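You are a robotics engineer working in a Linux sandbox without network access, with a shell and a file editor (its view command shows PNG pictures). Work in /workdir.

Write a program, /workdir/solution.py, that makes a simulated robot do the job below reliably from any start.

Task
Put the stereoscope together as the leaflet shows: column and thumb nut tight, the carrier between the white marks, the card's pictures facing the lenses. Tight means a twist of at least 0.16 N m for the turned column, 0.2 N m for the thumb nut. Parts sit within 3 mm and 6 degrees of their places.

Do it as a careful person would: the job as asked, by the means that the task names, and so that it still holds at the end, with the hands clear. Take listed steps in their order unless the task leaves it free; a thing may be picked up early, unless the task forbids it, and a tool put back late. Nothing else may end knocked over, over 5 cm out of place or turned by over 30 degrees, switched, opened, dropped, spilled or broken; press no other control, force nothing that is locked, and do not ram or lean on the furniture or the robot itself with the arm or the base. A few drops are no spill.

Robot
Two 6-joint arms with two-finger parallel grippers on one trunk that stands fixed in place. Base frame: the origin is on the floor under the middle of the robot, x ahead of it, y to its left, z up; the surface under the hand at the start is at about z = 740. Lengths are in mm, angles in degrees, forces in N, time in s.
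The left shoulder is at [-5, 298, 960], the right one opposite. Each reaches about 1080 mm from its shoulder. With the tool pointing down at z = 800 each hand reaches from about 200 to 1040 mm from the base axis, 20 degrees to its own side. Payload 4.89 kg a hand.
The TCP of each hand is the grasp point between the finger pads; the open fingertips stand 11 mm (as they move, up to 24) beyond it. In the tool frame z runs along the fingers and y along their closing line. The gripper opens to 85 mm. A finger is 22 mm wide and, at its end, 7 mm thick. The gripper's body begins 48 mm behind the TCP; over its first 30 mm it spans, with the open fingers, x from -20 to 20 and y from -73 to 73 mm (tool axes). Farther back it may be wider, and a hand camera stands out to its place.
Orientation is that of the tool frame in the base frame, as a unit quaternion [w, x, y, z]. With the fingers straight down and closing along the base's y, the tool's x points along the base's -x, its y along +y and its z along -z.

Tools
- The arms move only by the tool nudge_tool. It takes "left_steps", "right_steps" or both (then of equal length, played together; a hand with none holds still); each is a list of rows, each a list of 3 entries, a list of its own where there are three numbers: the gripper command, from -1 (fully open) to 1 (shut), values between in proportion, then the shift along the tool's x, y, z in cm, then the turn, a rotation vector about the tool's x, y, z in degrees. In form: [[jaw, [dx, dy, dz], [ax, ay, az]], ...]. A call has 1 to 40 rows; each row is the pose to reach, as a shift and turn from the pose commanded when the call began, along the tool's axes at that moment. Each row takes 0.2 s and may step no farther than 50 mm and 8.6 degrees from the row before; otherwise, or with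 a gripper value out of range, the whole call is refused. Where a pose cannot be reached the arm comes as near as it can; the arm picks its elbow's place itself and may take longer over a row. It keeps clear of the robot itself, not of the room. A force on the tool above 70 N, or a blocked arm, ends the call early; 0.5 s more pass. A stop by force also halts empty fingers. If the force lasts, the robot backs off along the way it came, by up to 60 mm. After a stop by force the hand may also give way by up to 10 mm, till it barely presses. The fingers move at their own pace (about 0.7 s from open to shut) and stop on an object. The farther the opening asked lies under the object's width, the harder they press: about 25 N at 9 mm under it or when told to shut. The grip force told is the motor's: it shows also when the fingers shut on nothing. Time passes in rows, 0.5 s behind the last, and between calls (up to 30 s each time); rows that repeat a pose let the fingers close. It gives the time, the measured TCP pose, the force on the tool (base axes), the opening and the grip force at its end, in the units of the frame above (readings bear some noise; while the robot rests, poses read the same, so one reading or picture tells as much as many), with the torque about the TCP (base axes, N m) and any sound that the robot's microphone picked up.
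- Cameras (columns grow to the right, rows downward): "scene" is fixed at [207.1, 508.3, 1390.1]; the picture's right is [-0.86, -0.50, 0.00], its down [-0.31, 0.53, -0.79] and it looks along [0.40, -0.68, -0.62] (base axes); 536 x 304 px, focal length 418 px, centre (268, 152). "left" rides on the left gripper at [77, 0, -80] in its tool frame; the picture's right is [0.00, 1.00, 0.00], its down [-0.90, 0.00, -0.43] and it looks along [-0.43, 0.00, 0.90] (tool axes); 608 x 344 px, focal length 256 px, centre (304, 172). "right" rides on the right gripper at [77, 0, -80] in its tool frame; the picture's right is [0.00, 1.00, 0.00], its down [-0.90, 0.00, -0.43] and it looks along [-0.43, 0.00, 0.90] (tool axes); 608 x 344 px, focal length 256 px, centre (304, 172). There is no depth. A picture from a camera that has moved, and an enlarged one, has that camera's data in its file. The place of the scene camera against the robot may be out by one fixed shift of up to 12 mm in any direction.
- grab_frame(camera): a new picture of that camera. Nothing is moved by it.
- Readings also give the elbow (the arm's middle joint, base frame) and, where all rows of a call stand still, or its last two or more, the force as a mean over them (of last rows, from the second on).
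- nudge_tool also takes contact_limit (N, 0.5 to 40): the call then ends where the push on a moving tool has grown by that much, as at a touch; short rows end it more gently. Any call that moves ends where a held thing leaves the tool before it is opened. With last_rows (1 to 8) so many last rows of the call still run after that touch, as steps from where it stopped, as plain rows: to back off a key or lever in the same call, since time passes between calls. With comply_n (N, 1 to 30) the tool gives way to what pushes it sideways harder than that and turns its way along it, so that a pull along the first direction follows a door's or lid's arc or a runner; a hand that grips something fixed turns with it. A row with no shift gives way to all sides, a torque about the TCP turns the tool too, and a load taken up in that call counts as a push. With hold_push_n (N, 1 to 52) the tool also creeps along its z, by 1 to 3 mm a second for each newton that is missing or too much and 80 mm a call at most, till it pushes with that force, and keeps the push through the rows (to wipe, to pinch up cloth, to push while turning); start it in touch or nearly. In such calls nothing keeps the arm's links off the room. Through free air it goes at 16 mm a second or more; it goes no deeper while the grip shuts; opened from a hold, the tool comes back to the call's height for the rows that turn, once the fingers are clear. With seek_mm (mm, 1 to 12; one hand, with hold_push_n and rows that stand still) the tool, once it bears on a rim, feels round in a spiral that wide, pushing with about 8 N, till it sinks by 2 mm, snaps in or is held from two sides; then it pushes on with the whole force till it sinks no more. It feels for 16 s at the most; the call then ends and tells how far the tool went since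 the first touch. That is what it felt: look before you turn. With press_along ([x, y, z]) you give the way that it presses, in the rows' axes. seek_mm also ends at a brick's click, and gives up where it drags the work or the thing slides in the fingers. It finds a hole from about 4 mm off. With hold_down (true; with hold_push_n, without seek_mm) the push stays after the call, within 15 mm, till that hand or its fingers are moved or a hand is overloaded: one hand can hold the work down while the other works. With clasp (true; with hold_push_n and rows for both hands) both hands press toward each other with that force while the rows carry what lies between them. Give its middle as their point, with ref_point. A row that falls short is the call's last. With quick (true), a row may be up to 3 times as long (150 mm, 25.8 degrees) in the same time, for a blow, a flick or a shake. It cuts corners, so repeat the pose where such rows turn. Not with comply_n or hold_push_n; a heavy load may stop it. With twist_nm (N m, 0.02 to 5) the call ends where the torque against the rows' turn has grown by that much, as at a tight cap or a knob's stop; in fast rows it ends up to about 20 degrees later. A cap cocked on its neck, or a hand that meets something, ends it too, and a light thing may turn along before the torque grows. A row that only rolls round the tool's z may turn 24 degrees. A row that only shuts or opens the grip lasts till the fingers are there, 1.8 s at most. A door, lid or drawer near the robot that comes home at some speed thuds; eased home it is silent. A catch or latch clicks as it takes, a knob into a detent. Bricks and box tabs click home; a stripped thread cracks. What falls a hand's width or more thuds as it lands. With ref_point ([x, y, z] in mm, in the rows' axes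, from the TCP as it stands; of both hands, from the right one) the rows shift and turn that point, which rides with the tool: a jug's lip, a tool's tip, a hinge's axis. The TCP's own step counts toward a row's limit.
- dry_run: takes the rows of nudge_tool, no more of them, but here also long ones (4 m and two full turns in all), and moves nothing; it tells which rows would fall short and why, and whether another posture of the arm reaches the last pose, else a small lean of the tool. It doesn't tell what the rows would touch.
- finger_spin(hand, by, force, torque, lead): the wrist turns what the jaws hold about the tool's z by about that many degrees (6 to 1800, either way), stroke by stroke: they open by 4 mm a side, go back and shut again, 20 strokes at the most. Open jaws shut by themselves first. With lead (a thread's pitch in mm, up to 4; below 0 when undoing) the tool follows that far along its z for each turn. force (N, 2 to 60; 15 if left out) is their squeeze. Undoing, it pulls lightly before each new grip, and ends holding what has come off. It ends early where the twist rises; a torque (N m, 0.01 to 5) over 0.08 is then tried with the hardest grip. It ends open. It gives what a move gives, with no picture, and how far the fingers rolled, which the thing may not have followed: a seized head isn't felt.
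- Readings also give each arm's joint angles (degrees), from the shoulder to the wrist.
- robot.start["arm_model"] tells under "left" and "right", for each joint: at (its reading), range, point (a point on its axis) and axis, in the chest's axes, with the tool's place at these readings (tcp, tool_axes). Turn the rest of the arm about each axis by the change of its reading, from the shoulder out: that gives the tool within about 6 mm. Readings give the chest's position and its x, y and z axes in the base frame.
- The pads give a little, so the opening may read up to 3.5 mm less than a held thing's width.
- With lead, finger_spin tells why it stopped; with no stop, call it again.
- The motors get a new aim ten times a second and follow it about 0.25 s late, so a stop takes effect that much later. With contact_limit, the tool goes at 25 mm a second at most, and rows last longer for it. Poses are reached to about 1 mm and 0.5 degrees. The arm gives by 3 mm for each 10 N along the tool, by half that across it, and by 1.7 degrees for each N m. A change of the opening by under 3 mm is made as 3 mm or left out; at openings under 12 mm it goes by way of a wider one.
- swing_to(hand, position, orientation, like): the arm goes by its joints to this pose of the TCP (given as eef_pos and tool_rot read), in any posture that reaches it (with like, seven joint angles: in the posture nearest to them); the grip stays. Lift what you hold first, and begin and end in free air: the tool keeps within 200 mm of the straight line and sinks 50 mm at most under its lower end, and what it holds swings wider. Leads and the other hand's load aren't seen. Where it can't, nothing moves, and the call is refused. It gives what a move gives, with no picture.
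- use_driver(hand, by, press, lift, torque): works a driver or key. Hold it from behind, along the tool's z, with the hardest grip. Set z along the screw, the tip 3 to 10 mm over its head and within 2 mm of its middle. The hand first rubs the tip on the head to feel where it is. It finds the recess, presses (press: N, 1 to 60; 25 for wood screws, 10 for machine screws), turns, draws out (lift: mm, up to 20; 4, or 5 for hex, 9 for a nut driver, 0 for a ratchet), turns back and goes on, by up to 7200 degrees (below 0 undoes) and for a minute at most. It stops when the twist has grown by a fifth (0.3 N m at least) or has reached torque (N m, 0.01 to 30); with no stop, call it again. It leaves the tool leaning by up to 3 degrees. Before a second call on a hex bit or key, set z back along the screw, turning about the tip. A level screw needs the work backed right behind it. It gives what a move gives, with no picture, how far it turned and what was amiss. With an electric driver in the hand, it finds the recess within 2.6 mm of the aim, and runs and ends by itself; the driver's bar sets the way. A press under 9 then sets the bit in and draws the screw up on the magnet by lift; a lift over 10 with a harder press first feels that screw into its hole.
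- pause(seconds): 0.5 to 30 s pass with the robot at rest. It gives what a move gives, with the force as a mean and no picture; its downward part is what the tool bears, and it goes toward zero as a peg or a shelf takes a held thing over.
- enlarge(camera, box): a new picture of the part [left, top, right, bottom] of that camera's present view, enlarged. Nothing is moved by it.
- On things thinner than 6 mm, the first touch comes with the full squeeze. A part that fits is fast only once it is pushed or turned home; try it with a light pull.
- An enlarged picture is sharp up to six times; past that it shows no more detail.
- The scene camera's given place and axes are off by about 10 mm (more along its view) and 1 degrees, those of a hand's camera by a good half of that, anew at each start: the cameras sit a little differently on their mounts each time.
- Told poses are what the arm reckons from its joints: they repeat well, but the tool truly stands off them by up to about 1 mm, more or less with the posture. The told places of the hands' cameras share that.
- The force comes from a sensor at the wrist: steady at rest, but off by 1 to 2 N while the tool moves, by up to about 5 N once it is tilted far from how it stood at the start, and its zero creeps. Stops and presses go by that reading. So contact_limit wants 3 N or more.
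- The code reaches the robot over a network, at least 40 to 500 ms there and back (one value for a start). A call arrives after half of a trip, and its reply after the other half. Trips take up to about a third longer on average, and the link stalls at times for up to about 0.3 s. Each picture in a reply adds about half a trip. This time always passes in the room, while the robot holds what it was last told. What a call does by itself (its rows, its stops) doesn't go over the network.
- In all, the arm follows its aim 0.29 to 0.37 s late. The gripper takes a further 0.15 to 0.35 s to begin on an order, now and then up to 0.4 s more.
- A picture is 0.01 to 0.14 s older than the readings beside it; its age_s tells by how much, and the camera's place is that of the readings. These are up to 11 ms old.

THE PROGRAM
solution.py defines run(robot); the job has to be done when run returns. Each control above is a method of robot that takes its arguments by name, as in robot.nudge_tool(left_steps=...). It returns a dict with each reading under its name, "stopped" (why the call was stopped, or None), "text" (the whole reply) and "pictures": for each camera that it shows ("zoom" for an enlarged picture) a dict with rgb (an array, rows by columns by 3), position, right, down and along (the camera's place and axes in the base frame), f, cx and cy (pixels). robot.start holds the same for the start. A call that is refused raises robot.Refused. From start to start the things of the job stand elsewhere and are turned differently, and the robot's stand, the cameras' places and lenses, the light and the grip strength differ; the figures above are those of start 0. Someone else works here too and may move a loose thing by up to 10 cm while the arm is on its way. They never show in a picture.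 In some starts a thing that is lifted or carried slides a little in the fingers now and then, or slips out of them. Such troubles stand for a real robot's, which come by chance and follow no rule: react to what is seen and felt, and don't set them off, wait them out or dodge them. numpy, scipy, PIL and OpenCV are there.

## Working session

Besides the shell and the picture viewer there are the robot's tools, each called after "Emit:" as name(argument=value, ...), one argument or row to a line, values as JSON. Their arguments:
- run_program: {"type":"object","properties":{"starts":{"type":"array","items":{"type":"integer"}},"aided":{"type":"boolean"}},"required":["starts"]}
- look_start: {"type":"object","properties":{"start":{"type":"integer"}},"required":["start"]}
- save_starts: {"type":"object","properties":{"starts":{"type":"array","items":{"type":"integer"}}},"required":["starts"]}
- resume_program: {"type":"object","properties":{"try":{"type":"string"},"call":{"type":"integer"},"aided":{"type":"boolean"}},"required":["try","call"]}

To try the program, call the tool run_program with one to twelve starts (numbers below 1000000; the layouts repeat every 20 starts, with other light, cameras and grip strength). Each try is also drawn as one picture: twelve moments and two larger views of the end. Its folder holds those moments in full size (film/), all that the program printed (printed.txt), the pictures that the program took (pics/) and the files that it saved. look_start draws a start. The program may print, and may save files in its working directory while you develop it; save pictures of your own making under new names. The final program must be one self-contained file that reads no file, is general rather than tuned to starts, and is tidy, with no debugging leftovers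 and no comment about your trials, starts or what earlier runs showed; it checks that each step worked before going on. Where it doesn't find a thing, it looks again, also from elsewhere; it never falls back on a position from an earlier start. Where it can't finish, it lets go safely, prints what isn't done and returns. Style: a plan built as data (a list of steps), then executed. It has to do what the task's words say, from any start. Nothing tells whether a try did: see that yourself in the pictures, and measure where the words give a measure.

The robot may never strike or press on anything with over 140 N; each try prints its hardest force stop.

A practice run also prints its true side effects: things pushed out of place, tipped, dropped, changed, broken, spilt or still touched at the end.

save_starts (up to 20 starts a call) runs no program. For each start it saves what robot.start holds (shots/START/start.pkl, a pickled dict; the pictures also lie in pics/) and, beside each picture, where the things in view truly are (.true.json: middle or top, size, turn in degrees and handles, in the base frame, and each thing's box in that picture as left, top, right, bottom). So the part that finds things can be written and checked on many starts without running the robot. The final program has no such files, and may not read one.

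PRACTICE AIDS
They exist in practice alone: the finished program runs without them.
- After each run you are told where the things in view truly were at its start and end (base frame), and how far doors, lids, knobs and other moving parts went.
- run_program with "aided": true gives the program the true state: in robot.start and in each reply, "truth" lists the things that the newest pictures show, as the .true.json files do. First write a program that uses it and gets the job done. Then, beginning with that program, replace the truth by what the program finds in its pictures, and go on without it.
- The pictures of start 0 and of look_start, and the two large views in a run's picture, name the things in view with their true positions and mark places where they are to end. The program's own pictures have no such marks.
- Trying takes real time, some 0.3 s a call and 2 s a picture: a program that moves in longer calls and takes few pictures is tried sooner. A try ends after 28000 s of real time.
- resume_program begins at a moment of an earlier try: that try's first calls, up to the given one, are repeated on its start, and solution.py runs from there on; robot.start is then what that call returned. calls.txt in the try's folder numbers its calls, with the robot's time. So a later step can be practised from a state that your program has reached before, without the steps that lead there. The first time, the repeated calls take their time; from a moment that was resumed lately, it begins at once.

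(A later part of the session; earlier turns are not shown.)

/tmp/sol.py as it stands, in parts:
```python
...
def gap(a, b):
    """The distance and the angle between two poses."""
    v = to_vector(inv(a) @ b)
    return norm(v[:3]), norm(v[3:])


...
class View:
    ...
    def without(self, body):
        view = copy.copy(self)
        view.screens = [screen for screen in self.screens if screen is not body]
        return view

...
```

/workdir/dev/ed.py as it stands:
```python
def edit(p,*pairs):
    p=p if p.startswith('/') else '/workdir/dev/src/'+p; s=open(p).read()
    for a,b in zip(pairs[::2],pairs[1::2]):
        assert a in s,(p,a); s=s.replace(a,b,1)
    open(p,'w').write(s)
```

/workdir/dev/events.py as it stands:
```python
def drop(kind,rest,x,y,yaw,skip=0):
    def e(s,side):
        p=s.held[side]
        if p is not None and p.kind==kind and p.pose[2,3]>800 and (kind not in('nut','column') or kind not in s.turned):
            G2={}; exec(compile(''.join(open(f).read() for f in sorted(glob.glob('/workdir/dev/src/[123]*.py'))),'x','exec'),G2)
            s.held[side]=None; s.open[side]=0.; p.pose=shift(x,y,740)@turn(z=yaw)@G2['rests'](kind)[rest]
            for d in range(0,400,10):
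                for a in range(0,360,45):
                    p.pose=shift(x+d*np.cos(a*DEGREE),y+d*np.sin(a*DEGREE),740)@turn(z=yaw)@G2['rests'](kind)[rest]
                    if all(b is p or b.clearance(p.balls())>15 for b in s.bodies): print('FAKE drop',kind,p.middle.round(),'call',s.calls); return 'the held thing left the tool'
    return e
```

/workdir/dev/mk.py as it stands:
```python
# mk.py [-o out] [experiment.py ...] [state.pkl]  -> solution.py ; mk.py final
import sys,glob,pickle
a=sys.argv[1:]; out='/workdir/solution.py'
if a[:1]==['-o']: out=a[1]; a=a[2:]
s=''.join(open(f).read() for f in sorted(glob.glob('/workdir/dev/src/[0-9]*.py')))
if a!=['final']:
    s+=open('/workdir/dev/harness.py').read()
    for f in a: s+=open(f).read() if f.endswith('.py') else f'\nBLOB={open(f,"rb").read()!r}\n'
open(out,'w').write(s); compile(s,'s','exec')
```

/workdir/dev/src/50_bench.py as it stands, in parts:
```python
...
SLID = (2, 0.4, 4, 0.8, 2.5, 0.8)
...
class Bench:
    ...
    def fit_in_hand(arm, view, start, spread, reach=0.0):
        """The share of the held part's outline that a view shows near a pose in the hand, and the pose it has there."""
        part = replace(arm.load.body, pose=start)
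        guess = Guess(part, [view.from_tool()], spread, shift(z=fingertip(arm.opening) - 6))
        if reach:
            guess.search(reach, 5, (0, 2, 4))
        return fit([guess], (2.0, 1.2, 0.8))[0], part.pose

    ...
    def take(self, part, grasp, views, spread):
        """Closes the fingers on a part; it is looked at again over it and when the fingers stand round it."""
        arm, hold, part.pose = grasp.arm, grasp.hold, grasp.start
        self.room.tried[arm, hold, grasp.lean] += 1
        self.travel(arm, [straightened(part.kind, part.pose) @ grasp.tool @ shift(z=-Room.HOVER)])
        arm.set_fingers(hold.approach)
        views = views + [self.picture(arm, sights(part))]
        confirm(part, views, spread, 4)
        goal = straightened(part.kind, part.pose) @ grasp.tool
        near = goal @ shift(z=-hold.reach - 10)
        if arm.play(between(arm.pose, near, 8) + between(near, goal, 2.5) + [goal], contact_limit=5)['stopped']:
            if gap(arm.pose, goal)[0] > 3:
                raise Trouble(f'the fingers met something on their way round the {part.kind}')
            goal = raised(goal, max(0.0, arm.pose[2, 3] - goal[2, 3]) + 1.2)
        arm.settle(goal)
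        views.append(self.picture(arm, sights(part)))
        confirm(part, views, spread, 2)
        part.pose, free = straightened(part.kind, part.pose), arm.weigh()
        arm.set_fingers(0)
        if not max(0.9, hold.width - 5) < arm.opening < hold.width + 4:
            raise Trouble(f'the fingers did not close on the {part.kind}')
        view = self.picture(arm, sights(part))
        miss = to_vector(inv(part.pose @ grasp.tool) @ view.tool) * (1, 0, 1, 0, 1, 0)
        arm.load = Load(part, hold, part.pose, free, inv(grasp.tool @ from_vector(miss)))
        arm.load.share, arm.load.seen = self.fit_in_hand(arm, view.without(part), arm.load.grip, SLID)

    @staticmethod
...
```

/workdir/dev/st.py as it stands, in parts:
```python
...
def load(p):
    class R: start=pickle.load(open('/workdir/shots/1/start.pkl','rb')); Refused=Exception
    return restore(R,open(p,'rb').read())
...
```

```bash
cd /workdir; grep -n "=====\|####" /tmp/fake13/log.txt | tail -12; awk '/===== card/{c++} c>=1' /tmp/fake13/log.txt | cut -c1-260 | head -70; cat dev/fake.py
```

```text
212:===== board t 376.5 call 180
244:===== lens 1 t 428.0 call 207
277:===== lens 2 t 484.5 call 235
309:===== fin t 535.8 call 262
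345:===== carrier t 589.9 call 293
375:===== card t 634.6 call 318
399:#### card: the right arm was stopped (the force on the tool changed by as much as was asked)
425:===== card t 727.7 call 366
451:#### card: the right arm was stopped (the force on the tool changed by as much as was asked)
477:===== card t 824.0 call 416
510:===== inspect t 880.5 call 444
539:#### The stereoscope is put together.
===== card t 634.6 call 318
    call319 t=636.2 r  {'quick': True} pos=[715.1, -200.8, 997.1] F=[0, 0, 0] T=0 o=36.0  
    call321 t=639.5 r  {'quick': True} pos=[701.7, -187.0, 997.0] F=[0, 0, 0] T=0 o=36.0  
  confirm#79 carrier n=2 0.72 last=0.68 d=[ 0.1 -0.2  0.2 -0.  -0.2 -0. ] at=[ 715.9 -186.9  860.2] yaw=-179.9 tilt=0.2 ERR=[-0.   0.1  0.2] T-180/0
    call323 t=643.4 r  {'quick': True} pos=[768.0, -414.7, 890.4] F=[0, 0, 0] T=0 o=36.0  
  examine#80 card n=1 e=0.78 c=0.77 facing=1.00 d=[-0.9  0.7 -0.6  0.6 -0.   0.6] at=[ 810.7 -440.9  746.5] yaw=-5.8 tilt=0.2 ERR=[-0.4  0.1  1. ] T-6/0
    call325 t=646.3 r  {'quick': True} pos=[811.6, -423.2, 907.0] F=[0, 0, 0] T=0 o=36.0  
    call326 t=648.5 r  {} pos=[811.8, -423.1, 907.0] F=[0, 0, 0] T=0 o=20.0  
  confirm#81 card n=2 0.72 last=0.60 d=[ 0.4 -0.1 -0.4 -0.2  0.  -0.3] at=[ 811.1 -441.   746.2] yaw=-6.0 tilt=0.1 ERR=[-0.   0.1  0.7] T-6/0
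    call328 t=653.2 r  {'contact_limit': 5} pos=[811.0, -438.0, 838.2] F=[0, 0, 0] T=0 o=20.0  
  confirm#82 card n=3 0.72 last=0.65 d=[ 0.1 -0.  -0.   0.  -0.1 -0. ] at=[ 811.2 -441.   746.1] yaw=-6.0 tilt=0.2 ERR=[0.  0.1 0.6] T-6/0
    call330 t=655.0 r pause {'seconds': 0.8} pos=[811.0, -438.0, 838.2] F=[0, 0, 0] T=0 o=20.0  
  weigh: 0 
    call331 t=657.2 r  {} pos=[811.0, -438.0, 838.2] F=[0, 0, 0] T=0 o=1.9  
  take: right (0, 0, 78) reach 10 lean 12 cost 1.08 opening 1.9 share 0.56 TRUE-in-tool=[ 6.9  0.3 46.8] est=[ 7.   0.  47.1] T-6/0 est-6/0 
    call333 t=660.3 r  {} pos=[810.8, -438.0, 886.3] F=[0, 0, 0] T=0 o=1.9  
    call334 t=661.6 r pause {'seconds': 0.8} pos=[810.8, -438.0, 886.3] F=[0, 0, 0] T=0 o=1.9  
  weigh: 0 
    call335 t=667.8 r  {'quick': False} pos=[808.7, -252.3, 1027.3] F=[0, 0, 0] T=0 o=1.9  
    call336 t=669.8 r  {'quick': False} pos=[808.4, -228.1, 1039.0] F=[0, 0, 0] T=0 o=1.9  
  grip#83 card share=0.83/0.56 change=[ 0.2  1.9  5.4  0.7 -0.2  0.8] seen-grip=[-0.1 -0.9 -1.3 -0.5  0.2 -0.9] TRUE-in-tool=[ 7.   0.4 47.6] est=[ 7.3  0.1 41.6] T-180/0 est-179/1
    call338 t=672.3 r  {'quick': False, 'contact_limit': 6} pos=[715.9, -189.0, 1018.7] F=[0, 0, 0] T=0 o=1.9  
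  confirm#84 carrier n=3 0.72 last=0.72 d=[ 0.1 -0.   0.  -0.  -0.1 -0. ] at=[ 715.8 -186.9  860.2] yaw=-179.9 tilt=0.3 ERR=[-0.1  0.1  0.2] T-180/0
    call340 t=674.4 r  {'contact_limit': 8} pos=[715.8, -189.0, 1010.1] F=[0, 0, 0] T=0 o=1.9 the force on the tool changed by as much as was asked 
#### card: the right arm was stopped (the force on the tool changed by as much as was asked)
    call341 t=676.8 r  {} pos=[715.7, -189.0, 1056.7] F=[0, 0, 0] T=0 o=1.9  
    call342 t=682.2 r  {'quick': False} pos=[835.8, -384.4, 1056.6] F=[0, 0, 0] T=0 o=1.9  
    call343 t=685.6 r  {'quick': False} pos=[857.6, -419.8, 877.8] F=[0, 0, 0] T=0 o=1.9  
  grip#85 card share=0.86/0.56 change=[ 0. -0.  0. -0.  0.  0.] seen-grip=[-0.1 -0.9 -1.3 -0.5  0.2 -0.9] TRUE-in-tool=[ 7.3 -0.  47.3] est=[ 7.3  0.1 41.6] T-7/1 est-6/0
    call345 t=687.9 r  {'quick': False} pos=[811.5, -438.9, 862.8] F=[0, 0, 0] T=0 o=1.9  
    call346 t=689.9 r  {'contact_limit': 8} pos=[811.5, -438.9, 847.8] F=[0, 0, 0] T=0 o=1.9  
    call347 t=693.7 r  {'contact_limit': 3.5} pos=[811.5, -438.9, 833.3] F=[0, 0, 0] T=0 o=1.9 the force on the tool changed by as much as was asked 
  lower: 0.5 [ 0.1 -0.   0.5 -0.  -0.1  0. ] 
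    call348 t=695.9 r  {} pos=[811.5, -438.8, 833.7] F=[0, 0, 0] T=0 o=20.0  
    call349 t=698.1 r  {} pos=[813.8, -424.0, 902.4] F=[0, 0, 0] T=0 o=20.0  
    call350 t=700.3 r  {} pos=[813.5, -423.4, 902.5] F=[0, 0, 0] T=0 o=0.0  
    call351 t=704.1 r  {'quick': True} pos=[450.4, -149.3, 1101.0] F=[0, 0, 0] T=0 o=0.0  
    call353 t=707.0 r  {'quick': True} pos=[449.7, -349.8, 1100.8] F=[0, 0, 0] T=0 o=0.0  
    call355 t=710.1 r  {'quick': True} pos=[699.9, -319.9, 1100.5] F=[0, 0, 0] T=0 o=0.0  
    call357 t=712.6 r  {'quick': True} pos=[790.1, -279.8, 1100.2] F=[0, 0, 0] T=0 o=0.0  
    call359 t=715.7 r  {'quick': True} pos=[720.5, -249.8, 1100.0] F=[0, 0, 0] T=0 o=0.0  
    call361 t=719.8 r  {'quick': True} pos=[720.3, -20.1, 1100.3] F=[0, 0, 0] T=0 o=0.0  
    call363 t=724.1 r  {'quick': True} pos=[619.8, 149.9, 1100.3] F=[0, 0, 0] T=0 o=0.0  
    call365 t=727.2 r  {'quick': True} pos=[449.8, 60.3, 1099.9] F=[0, 0, 0] T=0 o=0.0  
  examine foot n=8 e=0.86 c=0.80 d=[ 0.3 -0.1 -0.2 -0.   0.  -0.1] at=[ 616.2 -187.2  740. ] yaw=-17.1 tilt=0.0 ERR=[ 0.2 -0.2  0. ] T-32/0
  follow_rail: at=[ 616.2 -187.   859.8] yaw=0.0 tilt=0.1 ERR=[ 0.2 -0.  -0.1] T0/0 cpu=3.4
  examine holder n=8 e=0.68 c=0.85 d=[ 0.  -0.1 -0.1 -0.1  0.  -0. ] at=[ 775.8 -436.9  740.2] yaw=-6.1 tilt=0.2 ERR=[-0.3  0.1  0.2] T-96/0
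  examine leaflet n=8 e=0.88 c=0.96 d=[-0.2  0.1  0.1 -0.   0.   0. ] at=[ 952.6 -220.6  740.4] yaw=-0.1 tilt=0.1 ERR=[-0.9  0.5  0.9] T-90/0
  examine card n=8 e=0.76 c=0.89 facing=-0.01 d=[-0.1 -1.9 -2.8 -1.1 -0.2 -1.2] at=[ 811.  -442.9  743.8] yaw=-7.1 tilt=1.1 ERR=[-0.1 -0.1  2.3] T-7/1
  survey: wall -575.0 mount [ 5.47  0.05 -1.53  0.15  0.13 -0.11] cpu=7.9
===== card t 727.7 call 366
    call367 t=730.9 r  {'quick': True} pos=[703.2, -180.5, 996.3] F=[0, 0, 0] T=0 o=0.0  
    call369 t=734.2 r  {'quick': True} pos=[721.7, -175.7, 996.4] F=[0, 0, 0] T=0 o=0.0  
  confirm#86 carrier n=2 0.72 last=0.77 d=[-0.1  0.1  0.2 -0.  -0.   0.1] at=[ 716.  -187.   860.2] yaw=-179.9 tilt=0.0 ERR=[0.  0.  0.2] T-180/0
    call371 t=737.7 r  {'quick': True} pos=[767.7, -416.2, 887.2] F=[0, 0, 0] T=0 o=0.0  
  examine#87 card n=1 e=0.71 c=0.79 facing=1.00 d=[-0.3  0.  -0.7  0.8 -1.   0.9] at=[ 810.7 -442.9  743.1] yaw=-6.2 tilt=1.3 ERR=[-1.2 -0.5  1.5] T-7/1
    call373 t=740.6 r  {'quick': True} pos=[812.6, -425.6, 903.6] F=[0, 0, 0] T=0 o=0.0  
    call374 t=742.8 r  {} pos=[812.4, -425.3, 903.3] F=[0, 0, 0] T=0 o=20.0  
  confirm#88 card n=2 0.73 last=0.60 d=[-0.1 -0.1 -1.6 -0.5  1.3 -0.6] at=[ 810.7 -443.   741.5] yaw=-6.9 tilt=0.8 ERR=[-0.2 -0.4 -0. ] T-7/1
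    call376 t=747.5 r  {'contact_limit': 5} pos=[810.7, -439.4, 833.1] F=[0, 0, 0] T=0 o=20.0  
    call377 t=749.3 r  {} pos=[811.0, -439.4, 833.3] F=[0, 0, 0] T=0 o=20.0  
    call378 t=751.1 r  {} pos=[810.9, -439.3, 833.0] F=[0, 0, 0] T=0 o=20.0  
  confirm#89 card n=3 0.72 last=0.63 d=[ 0.1 -0.  -0.1  0.  -0.  -0. ] at=[ 810.8 -443.   741.4] yaw=-6.9 tilt=0.8 ERR=[-0.1 -0.4 -0.1] T-7/1
    call380 t=752.9 r pause {'seconds': 0.8} pos=[810.9, -439.3, 833.0] F=[0, 0, 0] T=0 o=20.0  
  weigh: 0 
    call381 t=755.1 r  {} pos=[810.9, -439.3, 833.0] F=[0, 0, 0] T=0 o=1.9  
  take: right (0, 0, 78) reach 10 lean 12 cost 1.43 opening 1.9 share 0.55 TRUE-in-tool=[ 7.2  0.5 46.5] est=[ 6.2  0.  46.9] T-7/1 est-7/0 
    call383 t=758.0 r  {} pos=[810.8, -438.8, 880.8] F=[0, 0, 0] T=0 o=1.9  
    call384 t=759.3 r pause {'seconds': 0.8} pos=[810.8, -438.8, 880.8] F=[0, 0, 0] T=0 o=1.9  
  weigh: 0 
"""Kinematic stand-in for the robot (development only). usage: fake.py layout [options]"""
import sys,os,pickle,json,runpy,time,glob
import numpy as np, cv2
from scipy.spatial.transform import Rotation
G={}; exec(compile(''.join(open(f).read() for f in sorted(glob.glob('/workdir/dev/src/[12]*.py'))),'fakesrc','exec'),G); globals().update({k:v for k,v in G.items() if not k.startswith('__')})
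NAMES={'leaflet':'leaflet','iron foot':'foot','slide rail':'rail','eye hood':'hood','lens board':'board','framed lens':'lens','dividing fin':'fin','card carrier':'carrier','stereo card':'card','turned column':'column','thumb nut':'nut','slotted holder':'holder'}
BACK={v:k for k,v in NAMES.items()}
COL=dict(wood=(72,50,38),brass=(100,78,33),iron=(52,48,48),steel=(190,190,190),tin=(175,170,165),felt=(105,60,58),pasteboard=(120,102,78),beech=(125,100,70),paper=(180,172,165),pad=(28,28,28))
def layout(s):
    T={}
    for f in glob.glob(f'/workdir/shots/{s%20}/pics/000_*.true.json'):
        for t in json.load(open(f))['things']: T[(t['name'],tuple(t['centre']))]=t
    f=f'/workdir/dev/truth{s%20}.json'
    if os.path.exists(f):
        for t in json.load(open(f)): T[(t['name'],tuple(t['centre']))]=t
    out=[]
    for t in T.values():
        if t['name'] in NAMES:
            k=NAMES[t['name']]; sh=SHAPES[k]; P=shift(*t['centre'])@turn(z=t['yaw']+(90 if k in('holder','leaflet') else 0))
            if t['tilt']>45: P=P@turn(y=t['tilt'])
            P=P@shift(*-sh.middle); low=apply(P,sh.corners)[:,2].min()
            out.append(Body(sh,shift(z=(746 if k in('lens','card') else 740)-low)@P,k))
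    ks=[b.kind for b in out]
    if 'holder' not in ks: out.append(Body(SHAPES['holder'],out[ks.index('card')].pose@shift(-35,0,-6),'holder'))
    if 'leaflet' not in ks:
        r=out[ks.index('rail')].pose[:3,3]; out.append(Body(SHAPES['leaflet'],shift(max(r[0]+45,870),-230,740),'leaflet'))
    return out
class Fake:
    class Refused(Exception): pass
    def __init__(s,n,events=()):
        s.rng=np.random.default_rng(n); s.bodies=layout(n); st=pickle.load(open(f'/workdir/shots/{n%20}/start.pkl','rb'))
        s.wall={4:-625,6:-625,12:-625,5:-675,17:-675}.get(n%20,-575); s.t=0; s.pressed=None; s.calls=0; s.pics=0; s.events=list(events); s.fixed={}; s.turned={}; s.warn=set()
        s.start=st; link=Link(s); s.arms={k:Arm(link,k) for k in('left','right')}
        s.pose={k:a.pose for k,a in s.arms.items()}; s.open=dict(left=85.,right=85.); s.held=dict(left=None,right=None); s.grip={}; s.tz=0
        s.mount={k:from_vector(s.rng.normal(size=6)*[3,3,3,.3,.3,.3]) for k in s.pose}
        pics={k:s.render(k) for k in s.pose}; s.start=dict(st,**s.reply()); s.start['pictures']=dict(st['pictures'],**pics)
    def reply(s,stopped=None,**k):
        s.calls+=1; s.t+=0.5; r=dict(stopped=stopped,text=str(stopped or ''),time_s=round(s.t,1),pictures={})
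        for a,p in s.pose.items():
            x,y,z,w=Rotation.from_matrix(p[:3,:3]).as_quat()
            r.update({a+'_eef_pos':p[:3,3].round(1).tolist(),a+'_tool_rot':np.round([w,x,y,z],3).tolist(),a+'_opening':round(s.open[a],1),a+'_wrist_force':[0,0,0],a+'_mean force':[0,0,0],a+'_ft_torque':[0,0,s.tz]})
        r['truth']=[dict(name=BACK[b.kind],centre=b.middle.round().tolist(),tilt=round(angle(b.pose[:3,2],UP)),yaw=round(heading(b.pose[:3,1])-90-(90 if b.kind in('holder','leaflet') else 0))) for b in s.bodies]
        r.update(k); return r
    def render(s,side,box=None):
        p0=s.start['pictures'][side]; f,c=p0['f'],np.array([304.,172.])
        if box: z=608/(box[2]-box[0]); f,c=f*z,(c-box[:2])*z
        told=s.pose[side]@CAMERA; cam=told@s.mount[side]; back=inv(cam); S=2
        im=np.zeros((344*S,608*S,3),np.uint8); im[:]=(112,114,116)
        def draw(pts,col):
            L=apply(back,pts)
            if (L[:,2]<5).any():
                out=[]
                for a,b in zip(L,np.roll(L,-1,0)):
                    if a[2]>=5: out.append(a)
                    if (a[2]>=5)!=(b[2]>=5): out.append(a+(b-a)*(5-a[2])/(b[2]-a[2]))
                if len(out)<3: return
                L=np.array(out)
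            px=np.clip((c+f*L[:,:2]/L[:,2:])*S-.5,-1e5,1e5); cv2.fillConvexPoly(im,np.rint(px*16).astype(np.int32),tuple(map(float,col)),8,4)
        draw(np.array([(0,s.wall,740),(1400,s.wall,740),(1400,s.wall,1800),(0,s.wall,1800)]),(78,92,75))
        items=[]; h=s.open[side]/2; tip=fingertip(2*h)
        fingers=Body(type('S',(),dict(pieces=[p for p in pad_pieces(h,tip)])),s.pose[side])
        for b in s.bodies+[fingers]:
            eye=apply(inv(b.pose),cam[:3,3])
            for p in b.shape.pieces:
                top=apply(b.pose,p.points)[:,2]
                items.append(((round(top.min()/2)+(999 if b is s.held[side] else 0),-norm(p.middle-eye)) if b is not fingers else (top.min()/2+(0 if s.held[side] is not None else 99),0),b,p,eye))
        for _,b,p,eye in sorted(items,key=lambda i:i[0]):
            for t,n in zip(p.triangles,p.normals):
                if n@(eye-t[0])>0:
                    col=np.array(COL[p.material],float)
                    draw(apply(b.pose,t),np.clip(col*(0.8+0.38*(b.pose[:3,:3]@n)@unit(np.array([-.4,.3,.8]))),0,255))
            if b.kind=='card' and eye[0]<-1: draw(apply(b.pose,[(-.8,-80,13),(-.8,80,13),(-.8,80,33),(-.8,-80,33)]),(18,22,28))
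            if b.kind=='rail' and p is b.shape.pieces[0] and eye[2]>12:
                for x in(80,120): draw(apply(b.pose,[(x-1,-15,12),(x+1,-15,12),(x+1,15,12),(x-1,15,12)]),(230,230,230))
                draw(apply(b.pose,circle(4.5,12)),(20,15,10))
        im=cv2.resize(im,(608,344),interpolation=cv2.INTER_AREA).astype(float)+s.rng.normal(0,2,(344,608,3)); s.pics+=1
        return dict(rgb=np.clip(im,0,255).astype(np.uint8),position=told[:3,3].tolist(),right=told[:3,0].tolist(),down=told[:3,1].tolist(),along=told[:3,2].tolist(),f=f,cx=c[0],cy=c[1])
    def grab_frame(s,camera): return s.reply(pictures={camera:s.render(camera)})
    def enlarge(s,camera,box):
        assert 0<=box[0]<box[2]<=608 and 0<=box[1]<box[3]<=344,box
        return s.reply(pictures={'zoom':s.render(camera,box)})
    def pause(s,seconds): s.t+=seconds; return s.reply()
    def seats(s,part):
        for st in PLAN:
            if st.part.split()[0]==part.kind:
                for b in s.bodies:
                    if b.kind==st.base: yield st,b,b.pose@shift(*st.seat)
    def floor(s,part,pose,slack=1.0):
        """how far the part is above what stops it"""
        for st,b,seat in s.seats(part):
            d=norm((pose-seat)[:2,3]); h=pose[2,3]-seat[2,3]
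            if d<12 and -20<h<st.depth+30 and pose[2,2]>.98:
                if d>slack and h>st.depth-1.6: return h-st.depth,None
                return h-(max(0,3.6-s.turned.get(part.kind,0)/288) if st.twist else 0),(st,b,seat)
        return apply(pose,part.shape.corners)[:,2].min()-740,None
    def say(s,m):
        if m not in s.warn: s.warn.add(m); print('FAKE:',m,'call',s.calls)
    def nudge_tool(s,left_steps=None,right_steps=None,contact_limit=None,quick=False,hold_push_n=None,seek_mm=None,twist_nm=None,ref_point=(0,0,0),press_along=None,**k):
        side='left' if left_steps else 'right'; rows=left_steps or right_steps; json.dumps(rows); assert not k,k
        if not 1<=len(rows)<=40: raise s.Refused('rows')
        o=s.pose[side]; ref=shift(*ref_point); poses=[o@ref@from_vector(np.r_[np.array(r[1])*10,r[2]])@inv(ref) for r in rows]
        for a,b,r in zip([o]+poses,poses,rows):
            v=to_vector(inv(a)@b); m=3 if quick else 1
            if norm(v[:3])>50*m or norm(v[3:])>(max(24,8.6*m) if norm(v[3:5])<.01 else 8.6*m) or abs(r[0])>1: raise s.Refused(f'step {v}')
        stopped=None; s.t+=0.5; drop=0
        for p,r in zip(poses,rows):
            s.t+=0.2; part=s.held[side]; p=shift(z=-drop)@p; was=s.pose[side]
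            if abs(s.arms[side].roll(p))>175: s.say('roll limit'); break
            if part is not None:
                h,on=s.floor(part,p@s.grip[side],4 if seek_mm else 3 if hold_push_n else 1)
                if on and (h<on[0].depth-2 or seek_mm):
                    d=(on[2]-p@s.grip[side])[:2,3]; p=shift(*d)@p
                if (hold_push_n or (h<.5 and norm(np.array(r[1]))==0)) and on and on[0].twist:
                    dz=to_vector(inv(was)@p)[5]; s.turned[part.kind]=s.turned.get(part.kind,0)+dz; s.tz=round(.03+max(0,s.turned[part.kind]-1037)*.013,2)
                    if twist_nm and s.tz>twist_nm: stopped='the torque grew by the amount asked'
                if h<0 or hold_push_n:
                    p=shift(z=-h)@p; drop+=h
                    if contact_limit: stopped='the force on the tool changed by as much as was asked'
                    elif h<-2 and not hold_push_n: s.say(f'{part.kind} pressed by {h:.1f}')
                part.pose=p@s.grip[side]
                for b in s.bodies:
                    if b is not part and not(on or any(b is q for _,q,_ in s.seats(part))) and b.kind!='holder' and norm(b.middle-part.middle)<b.shape.radius+part.shape.radius:
                        if b.shape.distance(apply(inv(b.pose)@part.pose,part.shape.skin[::7])).min()<-.7: s.say(f'{part.kind} hits {b.kind}')
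            elif hold_push_n:
                if s.pressed: s.pressed.pose=p@inv(was)@s.pressed.pose
            else: s.pressed=None
            s.pose[side]=p; want=42.5*(1-r[0])
            if abs(want-s.open[side])>1: s.fingers(side,want)
            balls=placed(p,hand_balls(round(s.open[side]))); L=s.arms[side].links(p)
            if L is None: s.say('beyond the joints')
            else: balls=np.vstack([balls,L])
            if (balls[:,2]-balls[:,3]).min()<739.5: s.say('hand hits table')
            if (balls[:,1]-balls[:,3]).min()<s.wall: s.say('arm hits wall')
            for b in s.bodies:
                if contact_limit==3 and part is None and b.clearance(balls)<.5:
                    s.pressed=b; stopped='the force on the tool changed by as much as was asked'; print('FAKE presses on',b.kind)
                elif b is not s.held[side] and b.clearance(balls)<-1.2:
                    s.say(f'hand hits {b.kind}')
                    if contact_limit: stopped='the force on the tool changed by as much as was asked'
            for e in list(s.events):
                m=e(s,side)
                if m: s.events.remove(e); stopped=m if isinstance(m,str) else stopped
            if stopped: break
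        if seek_mm: stopped='it sank and bears again'; s.t+=3
        if not stopped and s.held[side] is None: s.pose[side]=s.pose[side]@from_vector(s.rng.normal(size=6)*[.25,.25,.2,.03,.03,.03])
        return s.reply(stopped)
    def fingers(s,side,want):
        p=s.pose[side]; part=s.held[side]
        if part is not None:
            if want>s.open[side]:
                s.held[side]=None; s.open[side]=want; s.tz=0; s.t+=1; h,on=s.floor(part,part.pose,3)
                if h>6: s.say(f'{part.kind} let go {h:.0f} above its rest')
                part.pose=shift(z=-h)@part.pose
                if on: part.pose=shift(*on[2][:2,3],part.pose[2,3])@turn(z=heading(part.pose[:3,0])); s.fixed[id(part)]=on[0].part
            return
        s.t+=1
        if want<s.open[side]:
            tip=fingertip(min(s.open[side],want+20))
            def inside(b):
                q=apply(inv(p)@b.pose,np.vstack([b.shape.skin,b.shape.at])); return q[(abs(q[:,0])<11)&(q[:,2]<tip)&(q[:,2]>tip-37)&(abs(q[:,1])<s.open[side]/2+.5)]
            for b,q in sorted(((b,inside(b)) for b in s.bodies),key=lambda r:-np.ptp(r[1][:,1]) if len(r[1])>3 else 0):
                if len(q)>3 and np.ptp(q[:,1])>want:
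                    if b.kind not in('nut','column'):
                        ax=max([sg*b.pose[:3,i] for i in range(3) for sg in SIDES],key=lambda a:a@p[:3,1]); c=apply(p,q.mean(0))
                        b.pose=shift(*c)@frame(axes=Rotation.align_vectors([p[:3,1]],[ax])[0].as_matrix())@shift(*-c)@b.pose; q=inside(b)
                    b.pose=p@shift(y=-(q[:,1].max()+q[:,1].min())/2)@inv(p)@b.pose
                    s.held[side],s.grip[side],s.open[side]=b,inv(p)@b.pose,max(1.9,np.ptp(q[:,1])-1); s.fixed.pop(id(b),0); return
        s.open[side]=want
def pad_pieces(h,tip):
    for sd in SIDES:
        yield Piece([(a*x,sd*y,z) for a in SIDES for y in (h+.1,h+6.9) for x,z in [(10.85,tip-37),(10.85,tip-3),(9.95,tip-.9),(7.85,tip)]],'pad')
if __name__=='__main__':
    os.makedirs(f'/tmp/fake{sys.argv[1]}',exist_ok=True); os.chdir(f'/tmp/fake{sys.argv[1]}')
    ev=[]
    if len(sys.argv)>3:
        exec(open('/workdir/dev/events.py').read()); ev=[eval(a) for a in sys.argv[3:]]
    r=Fake(int(sys.argv[1]),ev); t=time.time()
    try: runpy.run_path(sys.argv[2])['run'](r)
    finally: print('FAKE END',sys.argv[1],'placed',len(r.fixed),'sim',round(r.t),'calls',r.calls,'pics',r.pics,'cpu',round(time.time()-t),sorted(r.warn))
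```

```bash
cd /workdir; ls runs; grep -h "grip#" runs/02[5-9]*/log.txt runs/030*/log.txt | cut -c1-230 | sed 's/  */ /g' | head -70
```

```text
002_start1
003_start0
004_start0
005_start0
006_start0
007_start0
007_start1
008_start1
009_start1
010_start1
011_start1
012_start1
013_start1
014_start1
015_start1
016_start1
017_start1
018_start1
019_start1
020_start1
021_start20
021_start21
021_start22
021_start23
021_start24
021_start25
021_start26
021_start27
021_start28
021_start29
022_start30
022_start31
022_start32
022_start33
022_start34
022_start35
022_start36
022_start37
022_start38
022_start39
023_start41
024_start42
025_start42
026_start42
027_start47
028_start41
029_start41
030_start1
 grip#5 column share=0.74/0.79 change=[ 0. -0. 0. 0. -0. 0.] seen-grip=[ 0.5 0.3 -0.8 0.5 -0.1 -0. ] TRUE-in-tool=[-12.2 -0.4 3.7] est=[-12.1 0. 3.3] T144/0 est-30/0
 grip#9 column share=0.83/0.75 change=[ 0. 0. -0. 0. -0. -0.] seen-grip=[-0. -0.1 -0.3 -0.1 -0. -0. ] TRUE-in-tool=[-0.2 0.6 21.4] est=[ 0.4 0. 21.6] T-42/0 est175/0
 grip#17 rail share=0.80/0.83 change=[ 0. -0. -0. -0. 0. -0.] seen-grip=[ 0.3 -0. -0.2 0.1 -0.1 0. ] TRUE-in-tool=[49.6 -0.1 15.4] est=[49.6 0. 14.9] T80/0 est80/0
 grip#25 nut share=0.90/0.89 change=[ 0. 0. 0. -0. 0. 0.] seen-grip=[ 1.3 0.1 -1.9 -0.1 -1.5 0. ] TRUE-in-tool=[ 0.5 0.2 21.8] est=[ 0.2 0. 20.5] T97/1 est175/0
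 grip#35 hood share=0.78/0.60 change=[ 0. 0. 0. 0. -0. 0.] seen-grip=[-0.1 -0.1 -0.7 -0.2 0. -0.2] TRUE-in-tool=[ 1.1 -0.4 38.9] est=[ 0.1 0. 37.3] T69/1 est69/0
 grip#43 board share=0.78/0.77 change=[ 0. -0. 0. 0. 0. 0.] seen-grip=[ 0.8 -0.7 -1.1 -0.6 -0.7 -0.3] TRUE-in-tool=[-0.4 -0.1 51.9] est=[-0.9 0. 51. ] T-111/0 est69/0
 grip#51 lens share=0.86/0.84 change=[-0.1 3.1 0.4 2.9 0.1 0.1] seen-grip=[ 0.2 -4. -1.4 -2.4 -0.1 -0.2] TRUE-in-tool=[ 0.6 -0.2 40.2] est=[ 1. -0.1 40. ] T69/0 est69/3
 grip#53 lens share=0.86/0.84 change=[-0. 0. -0. -0. -0. 0.] seen-grip=[ 0.2 -4. -1.4 -2.4 -0.1 -0.2] TRUE-in-tool=[ 0.2 -0.7 40.1] est=[ 1. -0.1 40. ] T69/3 est69/0
 grip#55 lens share=0.85/0.84 change=[-0. 0. -0. -0. -0. 0.] seen-grip=[ 0.2 -4. -1.4 -2.4 -0.1 -0.2] TRUE-in-tool=[-0.4 -1. 40.4] est=[ 1. -0.1 40. ] T69/3 est69/0
 grip#63 lens share=0.89/0.78 change=[ 0. -0. 0. 0. -0. 0.] seen-grip=[ 0. -0.8 -0.5 -0.1 0. -0.1] TRUE-in-tool=[12.8 -0.3 45.1] est=[11.9 0. 44.8] T69/0 est69/0
 grip#71 fin share=0.89/0.87 change=[-0. -0. -0. -0. 0. -0.] seen-grip=[ 0.1 0.3 -0. 0.4 -0.4 0.2] TRUE-in-tool=[ 0.6 0.4 28.5] est=[ 0.2 0. 28.1] T70/0 est70/0
 grip#79 carrier share=0.88/0.77 change=[-0. -0.9 -1.4 -1.2 -0. 0. ] seen-grip=[ 0.1 -0.8 -0.5 -0.4 0.1 -0.2] TRUE-in-tool=[-0.5 -0.3 10.1] est=[-0.4 -0.1 10.9] T70/0 est70/2
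 grip#88 card share=0.74/0.83 change=[ 0. -0. 0. -0. -0. -0.] seen-grip=[ 0.7 1.2 0.4 0.8 -0.3 -0.1] TRUE-in-tool=[-7.3 -0.5 46.6] est=[-6.6 0. 47.2] T-110/0 est70/0
 grip#5 column share=0.83/0.83 change=[ 0. 0. 0. -0. -0. -0.] seen-grip=[ 0. 0.1 -0.1 0.1 0.2 -0. ] TRUE-in-tool=[ 0.7 0.2 20. ] est=[ 0.3 0. 22.1] T114/0 est172/0
 grip#13 rail share=0.88/0.85 change=[ 0. -0. 0. 0. -0. 0.] seen-grip=[ 0.2 0.1 0.1 0. 0.4 -0. ] TRUE-in-tool=[-2.1 0.4 16.8] est=[-1.9 0. 16.9] T120/0 est120/0
 grip#21 nut share=0.88/0.90 change=[-0. 0. 0. 0. 0. 0.] seen-grip=[ 1. -0.1 -0.9 0. -0.8 -0. ] TRUE-in-tool=[ 0.2 0.3 20. ] est=[ 0.1 0. 20.3] T92/1 est172/0
 grip#29 hood share=0.72/0.73 change=[-0. 0. 0. 0. 0. 0.] seen-grip=[-0.2 0.5 -1. 0.8 0.1 -0. ] TRUE-in-tool=[-0. 0.4 37.6] est=[ 0.1 0. 37.1] T107/0 est107/0
 grip#37 board share=0.80/0.80 change=[ 0. 0. 0. -0. -0. -0.] seen-grip=[-0.8 -0.1 -0.4 -0.3 0.6 0.2] TRUE-in-tool=[-24.9 -54.5 306.9] est=[ 0. 0. 51.7] T131/93 est128/0
 grip#7 fin share=0.90/0.89 change=[ 0. 0. 0. -0. -0. 0.] seen-grip=[ 0. -1.1 0.4 0.3 -0.1 -0.1] TRUE-in-tool=[-12.5 -0.2 18.6] est=[-11.9 0. 18.6] T-45/97 est135/97
 grip#11 fin share=0.90/0.91 change=[ 0. -0. 0. -0. 0. 0.] seen-grip=[-0. -0.6 -0. 1.3 -0.1 0. ] TRUE-in-tool=[-11.3 -0. 13.4] est=[-10.3 0. 13.9] T-120/0 est60/0
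 grip#19 board share=0.89/0.78 change=[ 0. -0. 0. 0. 0. 0.] seen-grip=[ 0.4 0. -0.1 0. 0.8 0.1] TRUE-in-tool=[-1.8 -0.2 22.3] est=[-0.6 0. 22.2] T0/0 est0/0
 grip#27 lens share=0.87/0.88 change=[-0. 0. 0. -0. 0. -0.] seen-grip=[ 2.8 0.2 -0. 0.2 -1.2 0. ] TRUE-in-tool=[-10.3 0.3 20.9] est=[-9.4 0. 21.5] T150/0 est-30/0
 grip#35 nut share=0.79/0.81 change=[ 0. -0. -0. 0. 0. -0.] seen-grip=[-0. -0.1 1.8 -0. -0.9 0.1] TRUE-in-tool=[-5.4 0.2 20.6] est=[-4.5 0. 21.2] T-135/90 est30/90
 grip#39 nut share=0.74/0.77 change=[ 0. 0. 0. -0. -0. 0.] seen-grip=[-0.3 -0.1 -0.5 -0.1 0.9 -0. ] TRUE-in-tool=[ 4.4 -0.6 20.6] est=[ 5.1 0. 20.5] T-44/90 est-76/90
 grip#43 nut share=0.73/0.76 change=[ 0. -0. 0. -0. 0. -0.] seen-grip=[-0.4 0.1 0.6 0. 2.2 -0. ] TRUE-in-tool=[ 3.8 0.3 20.8] est=[ 4.7 0. 21.3] T-103/0 est-60/0
```

```bash
cd /workdir; cat > /tmp/p2.py <<'EOF'
exec(open('/workdir/dev/ed.py').read())
edit('50_bench.py',
'''        arm.load.share, arm.load.seen = self.fit_in_hand(arm, view.without(part), arm.load.grip, SLID)
''','''        arm.load.share, seen = self.fit_in_hand(arm, view.without(part), arm.load.grip, SLID)
        arm.load.seen = seen if max(gap(seen, arm.load.grip)) < 2.5 else arm.load.grip
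''')
EOF
python3 /tmp/p2.py; python3 dev/mk.py
```

```text
(no output)
```

Emit:
run_program(
  starts=[46,52],
  aided=true,
)

```text
start 46: the program ran to its end; ended at 1080 s after 372 calls; force stops 0; side effects: none; picture: runs/031_start46/film.png
truly, at the start (base frame, mm): iron foot middle [748.0, -240.0, 759.0], turned -156.0 degrees; slide rail middle [880.0, -245.0, 751.0], turned -90.0 degrees; eye hood middle [589.0, -85.0, 771.0], turned -68.0 degrees; lens board middle [959.0, 13.0, 777.0], turned -171.0 degrees; framed lens middle [774.0, -469.0, 779.0], turned 4.0 degrees; framed lens middle [780.0, -559.0, 779.0], turned 4.0 degrees; dividing fin middle [807.0, -11.0, 770.0], turned 67.0 degrees; card carrier middle [869.0, 38.0, 769.0], turned 5.0 degrees; stereo card middle [847.0, -510.0, 790.0], turned 4.0 degrees; turned column middle [681.0, -367.0, 799.0], turned -70.0 degrees; thumb nut middle [566.0, -444.0, 747.0], turned -96.0 degrees; new wheel middle [655.0, 275.0, 764.0], turned -90.0 degrees
truly, at the end (base frame, mm): iron foot middle [745.0, -240.0, 759.0], turned -156.0 degrees; slide rail middle [752.0, -233.0, 871.0], turned 40.0 degrees; eye hood middle [589.0, -85.0, 771.0], turned -68.0 degrees; lens board middle [959.0, 13.0, 777.0], turned -171.0 degrees; framed lens middle [774.0, -469.0, 779.0], turned 4.0 degrees; framed lens middle [780.0, -559.0, 779.0], turned 4.0 degrees; dividing fin middle [807.0, -11.0, 770.0], turned 67.0 degrees; card carrier middle [869.0, 38.0, 769.0], turned 5.0 degrees; stereo card middle [847.0, -510.0, 790.0], turned 4.0 degrees; turned column middle [745.0, -240.0, 825.0], turned 120.0 degrees; thumb nut middle [540.0, -232.0, 747.0], turned -94.0 degrees
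nut: the right arm was stopped (stopped in row 3 (right hand): the force on the tool changed by as much as was asked; the commanded pose now lies on the row's line, as far along as the tool got)
nut: the fingertips met nothing to slide
nut: the right arm was stopped (stopped in row 3 (right hand): the force on the tool changed by as much as was asked; the commanded pose now lies on the row's line, as far along as the tool got)
Not done: nut, hood, board, lens 1, lens 2, fin, carrier, card

start 52: the program ran to its end; ended at 780 s after 372 calls; force stops 0; side effects: none; picture: runs/031_start52/film.png
truly, at the start (base frame, mm): iron foot middle [478.0, -221.0, 759.0], turned 145.0 degrees; slide rail middle [799.0, -226.0, 751.0], turned -89.0 degrees; eye hood middle [684.0, -193.0, 771.0], turned 27.0 degrees; lens board middle [611.0, -66.0, 777.0], turned -94.0 degrees; framed lens middle [684.0, -468.0, 779.0], turned 10.0 degrees; framed lens middle [700.0, -557.0, 779.0], turned 10.0 degrees; dividing fin middle [519.0, 72.0, 770.0], turned -153.0 degrees; card carrier middle [758.0, 80.0, 769.0], turned 149.0 degrees; stereo card middle [761.0, -501.0, 790.0], turned 10.0 degrees; turned column middle [658.0, -346.0, 756.0], turned -19.0 degrees; thumb nut middle [555.0, -468.0, 747.0], turned -115.0 degrees
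truly, at the end (base frame, mm): iron foot middle [478.0, -221.0, 759.0], turned 144.0 degrees; slide rail middle [475.0, -212.0, 871.0], turned 109.0 degrees; eye hood middle [517.0, -334.0, 903.0], turned 109.0 degrees; lens board middle [506.0, -302.0, 909.0], turned -71.0 degrees; framed lens middle [477.0, -312.0, 925.0], turned 109.0 degrees; framed lens middle [535.0, -292.0, 925.0], turned 109.0 degrees; dividing fin middle [495.0, -271.0, 902.0], turned 109.0 degrees; card carrier middle [446.0, -127.0, 889.0], turned 109.0 degrees; stereo card middle [446.0, -126.0, 929.0], turned 109.0 degrees; turned column middle [478.0, -221.0, 825.0], turned -71.0 degrees; thumb nut middle [478.0, -221.0, 879.0], turned 40.0 degrees; new wheel middle [555.0, 275.0, 764.0], turned -90.0 degrees
The stereoscope is put together.
```

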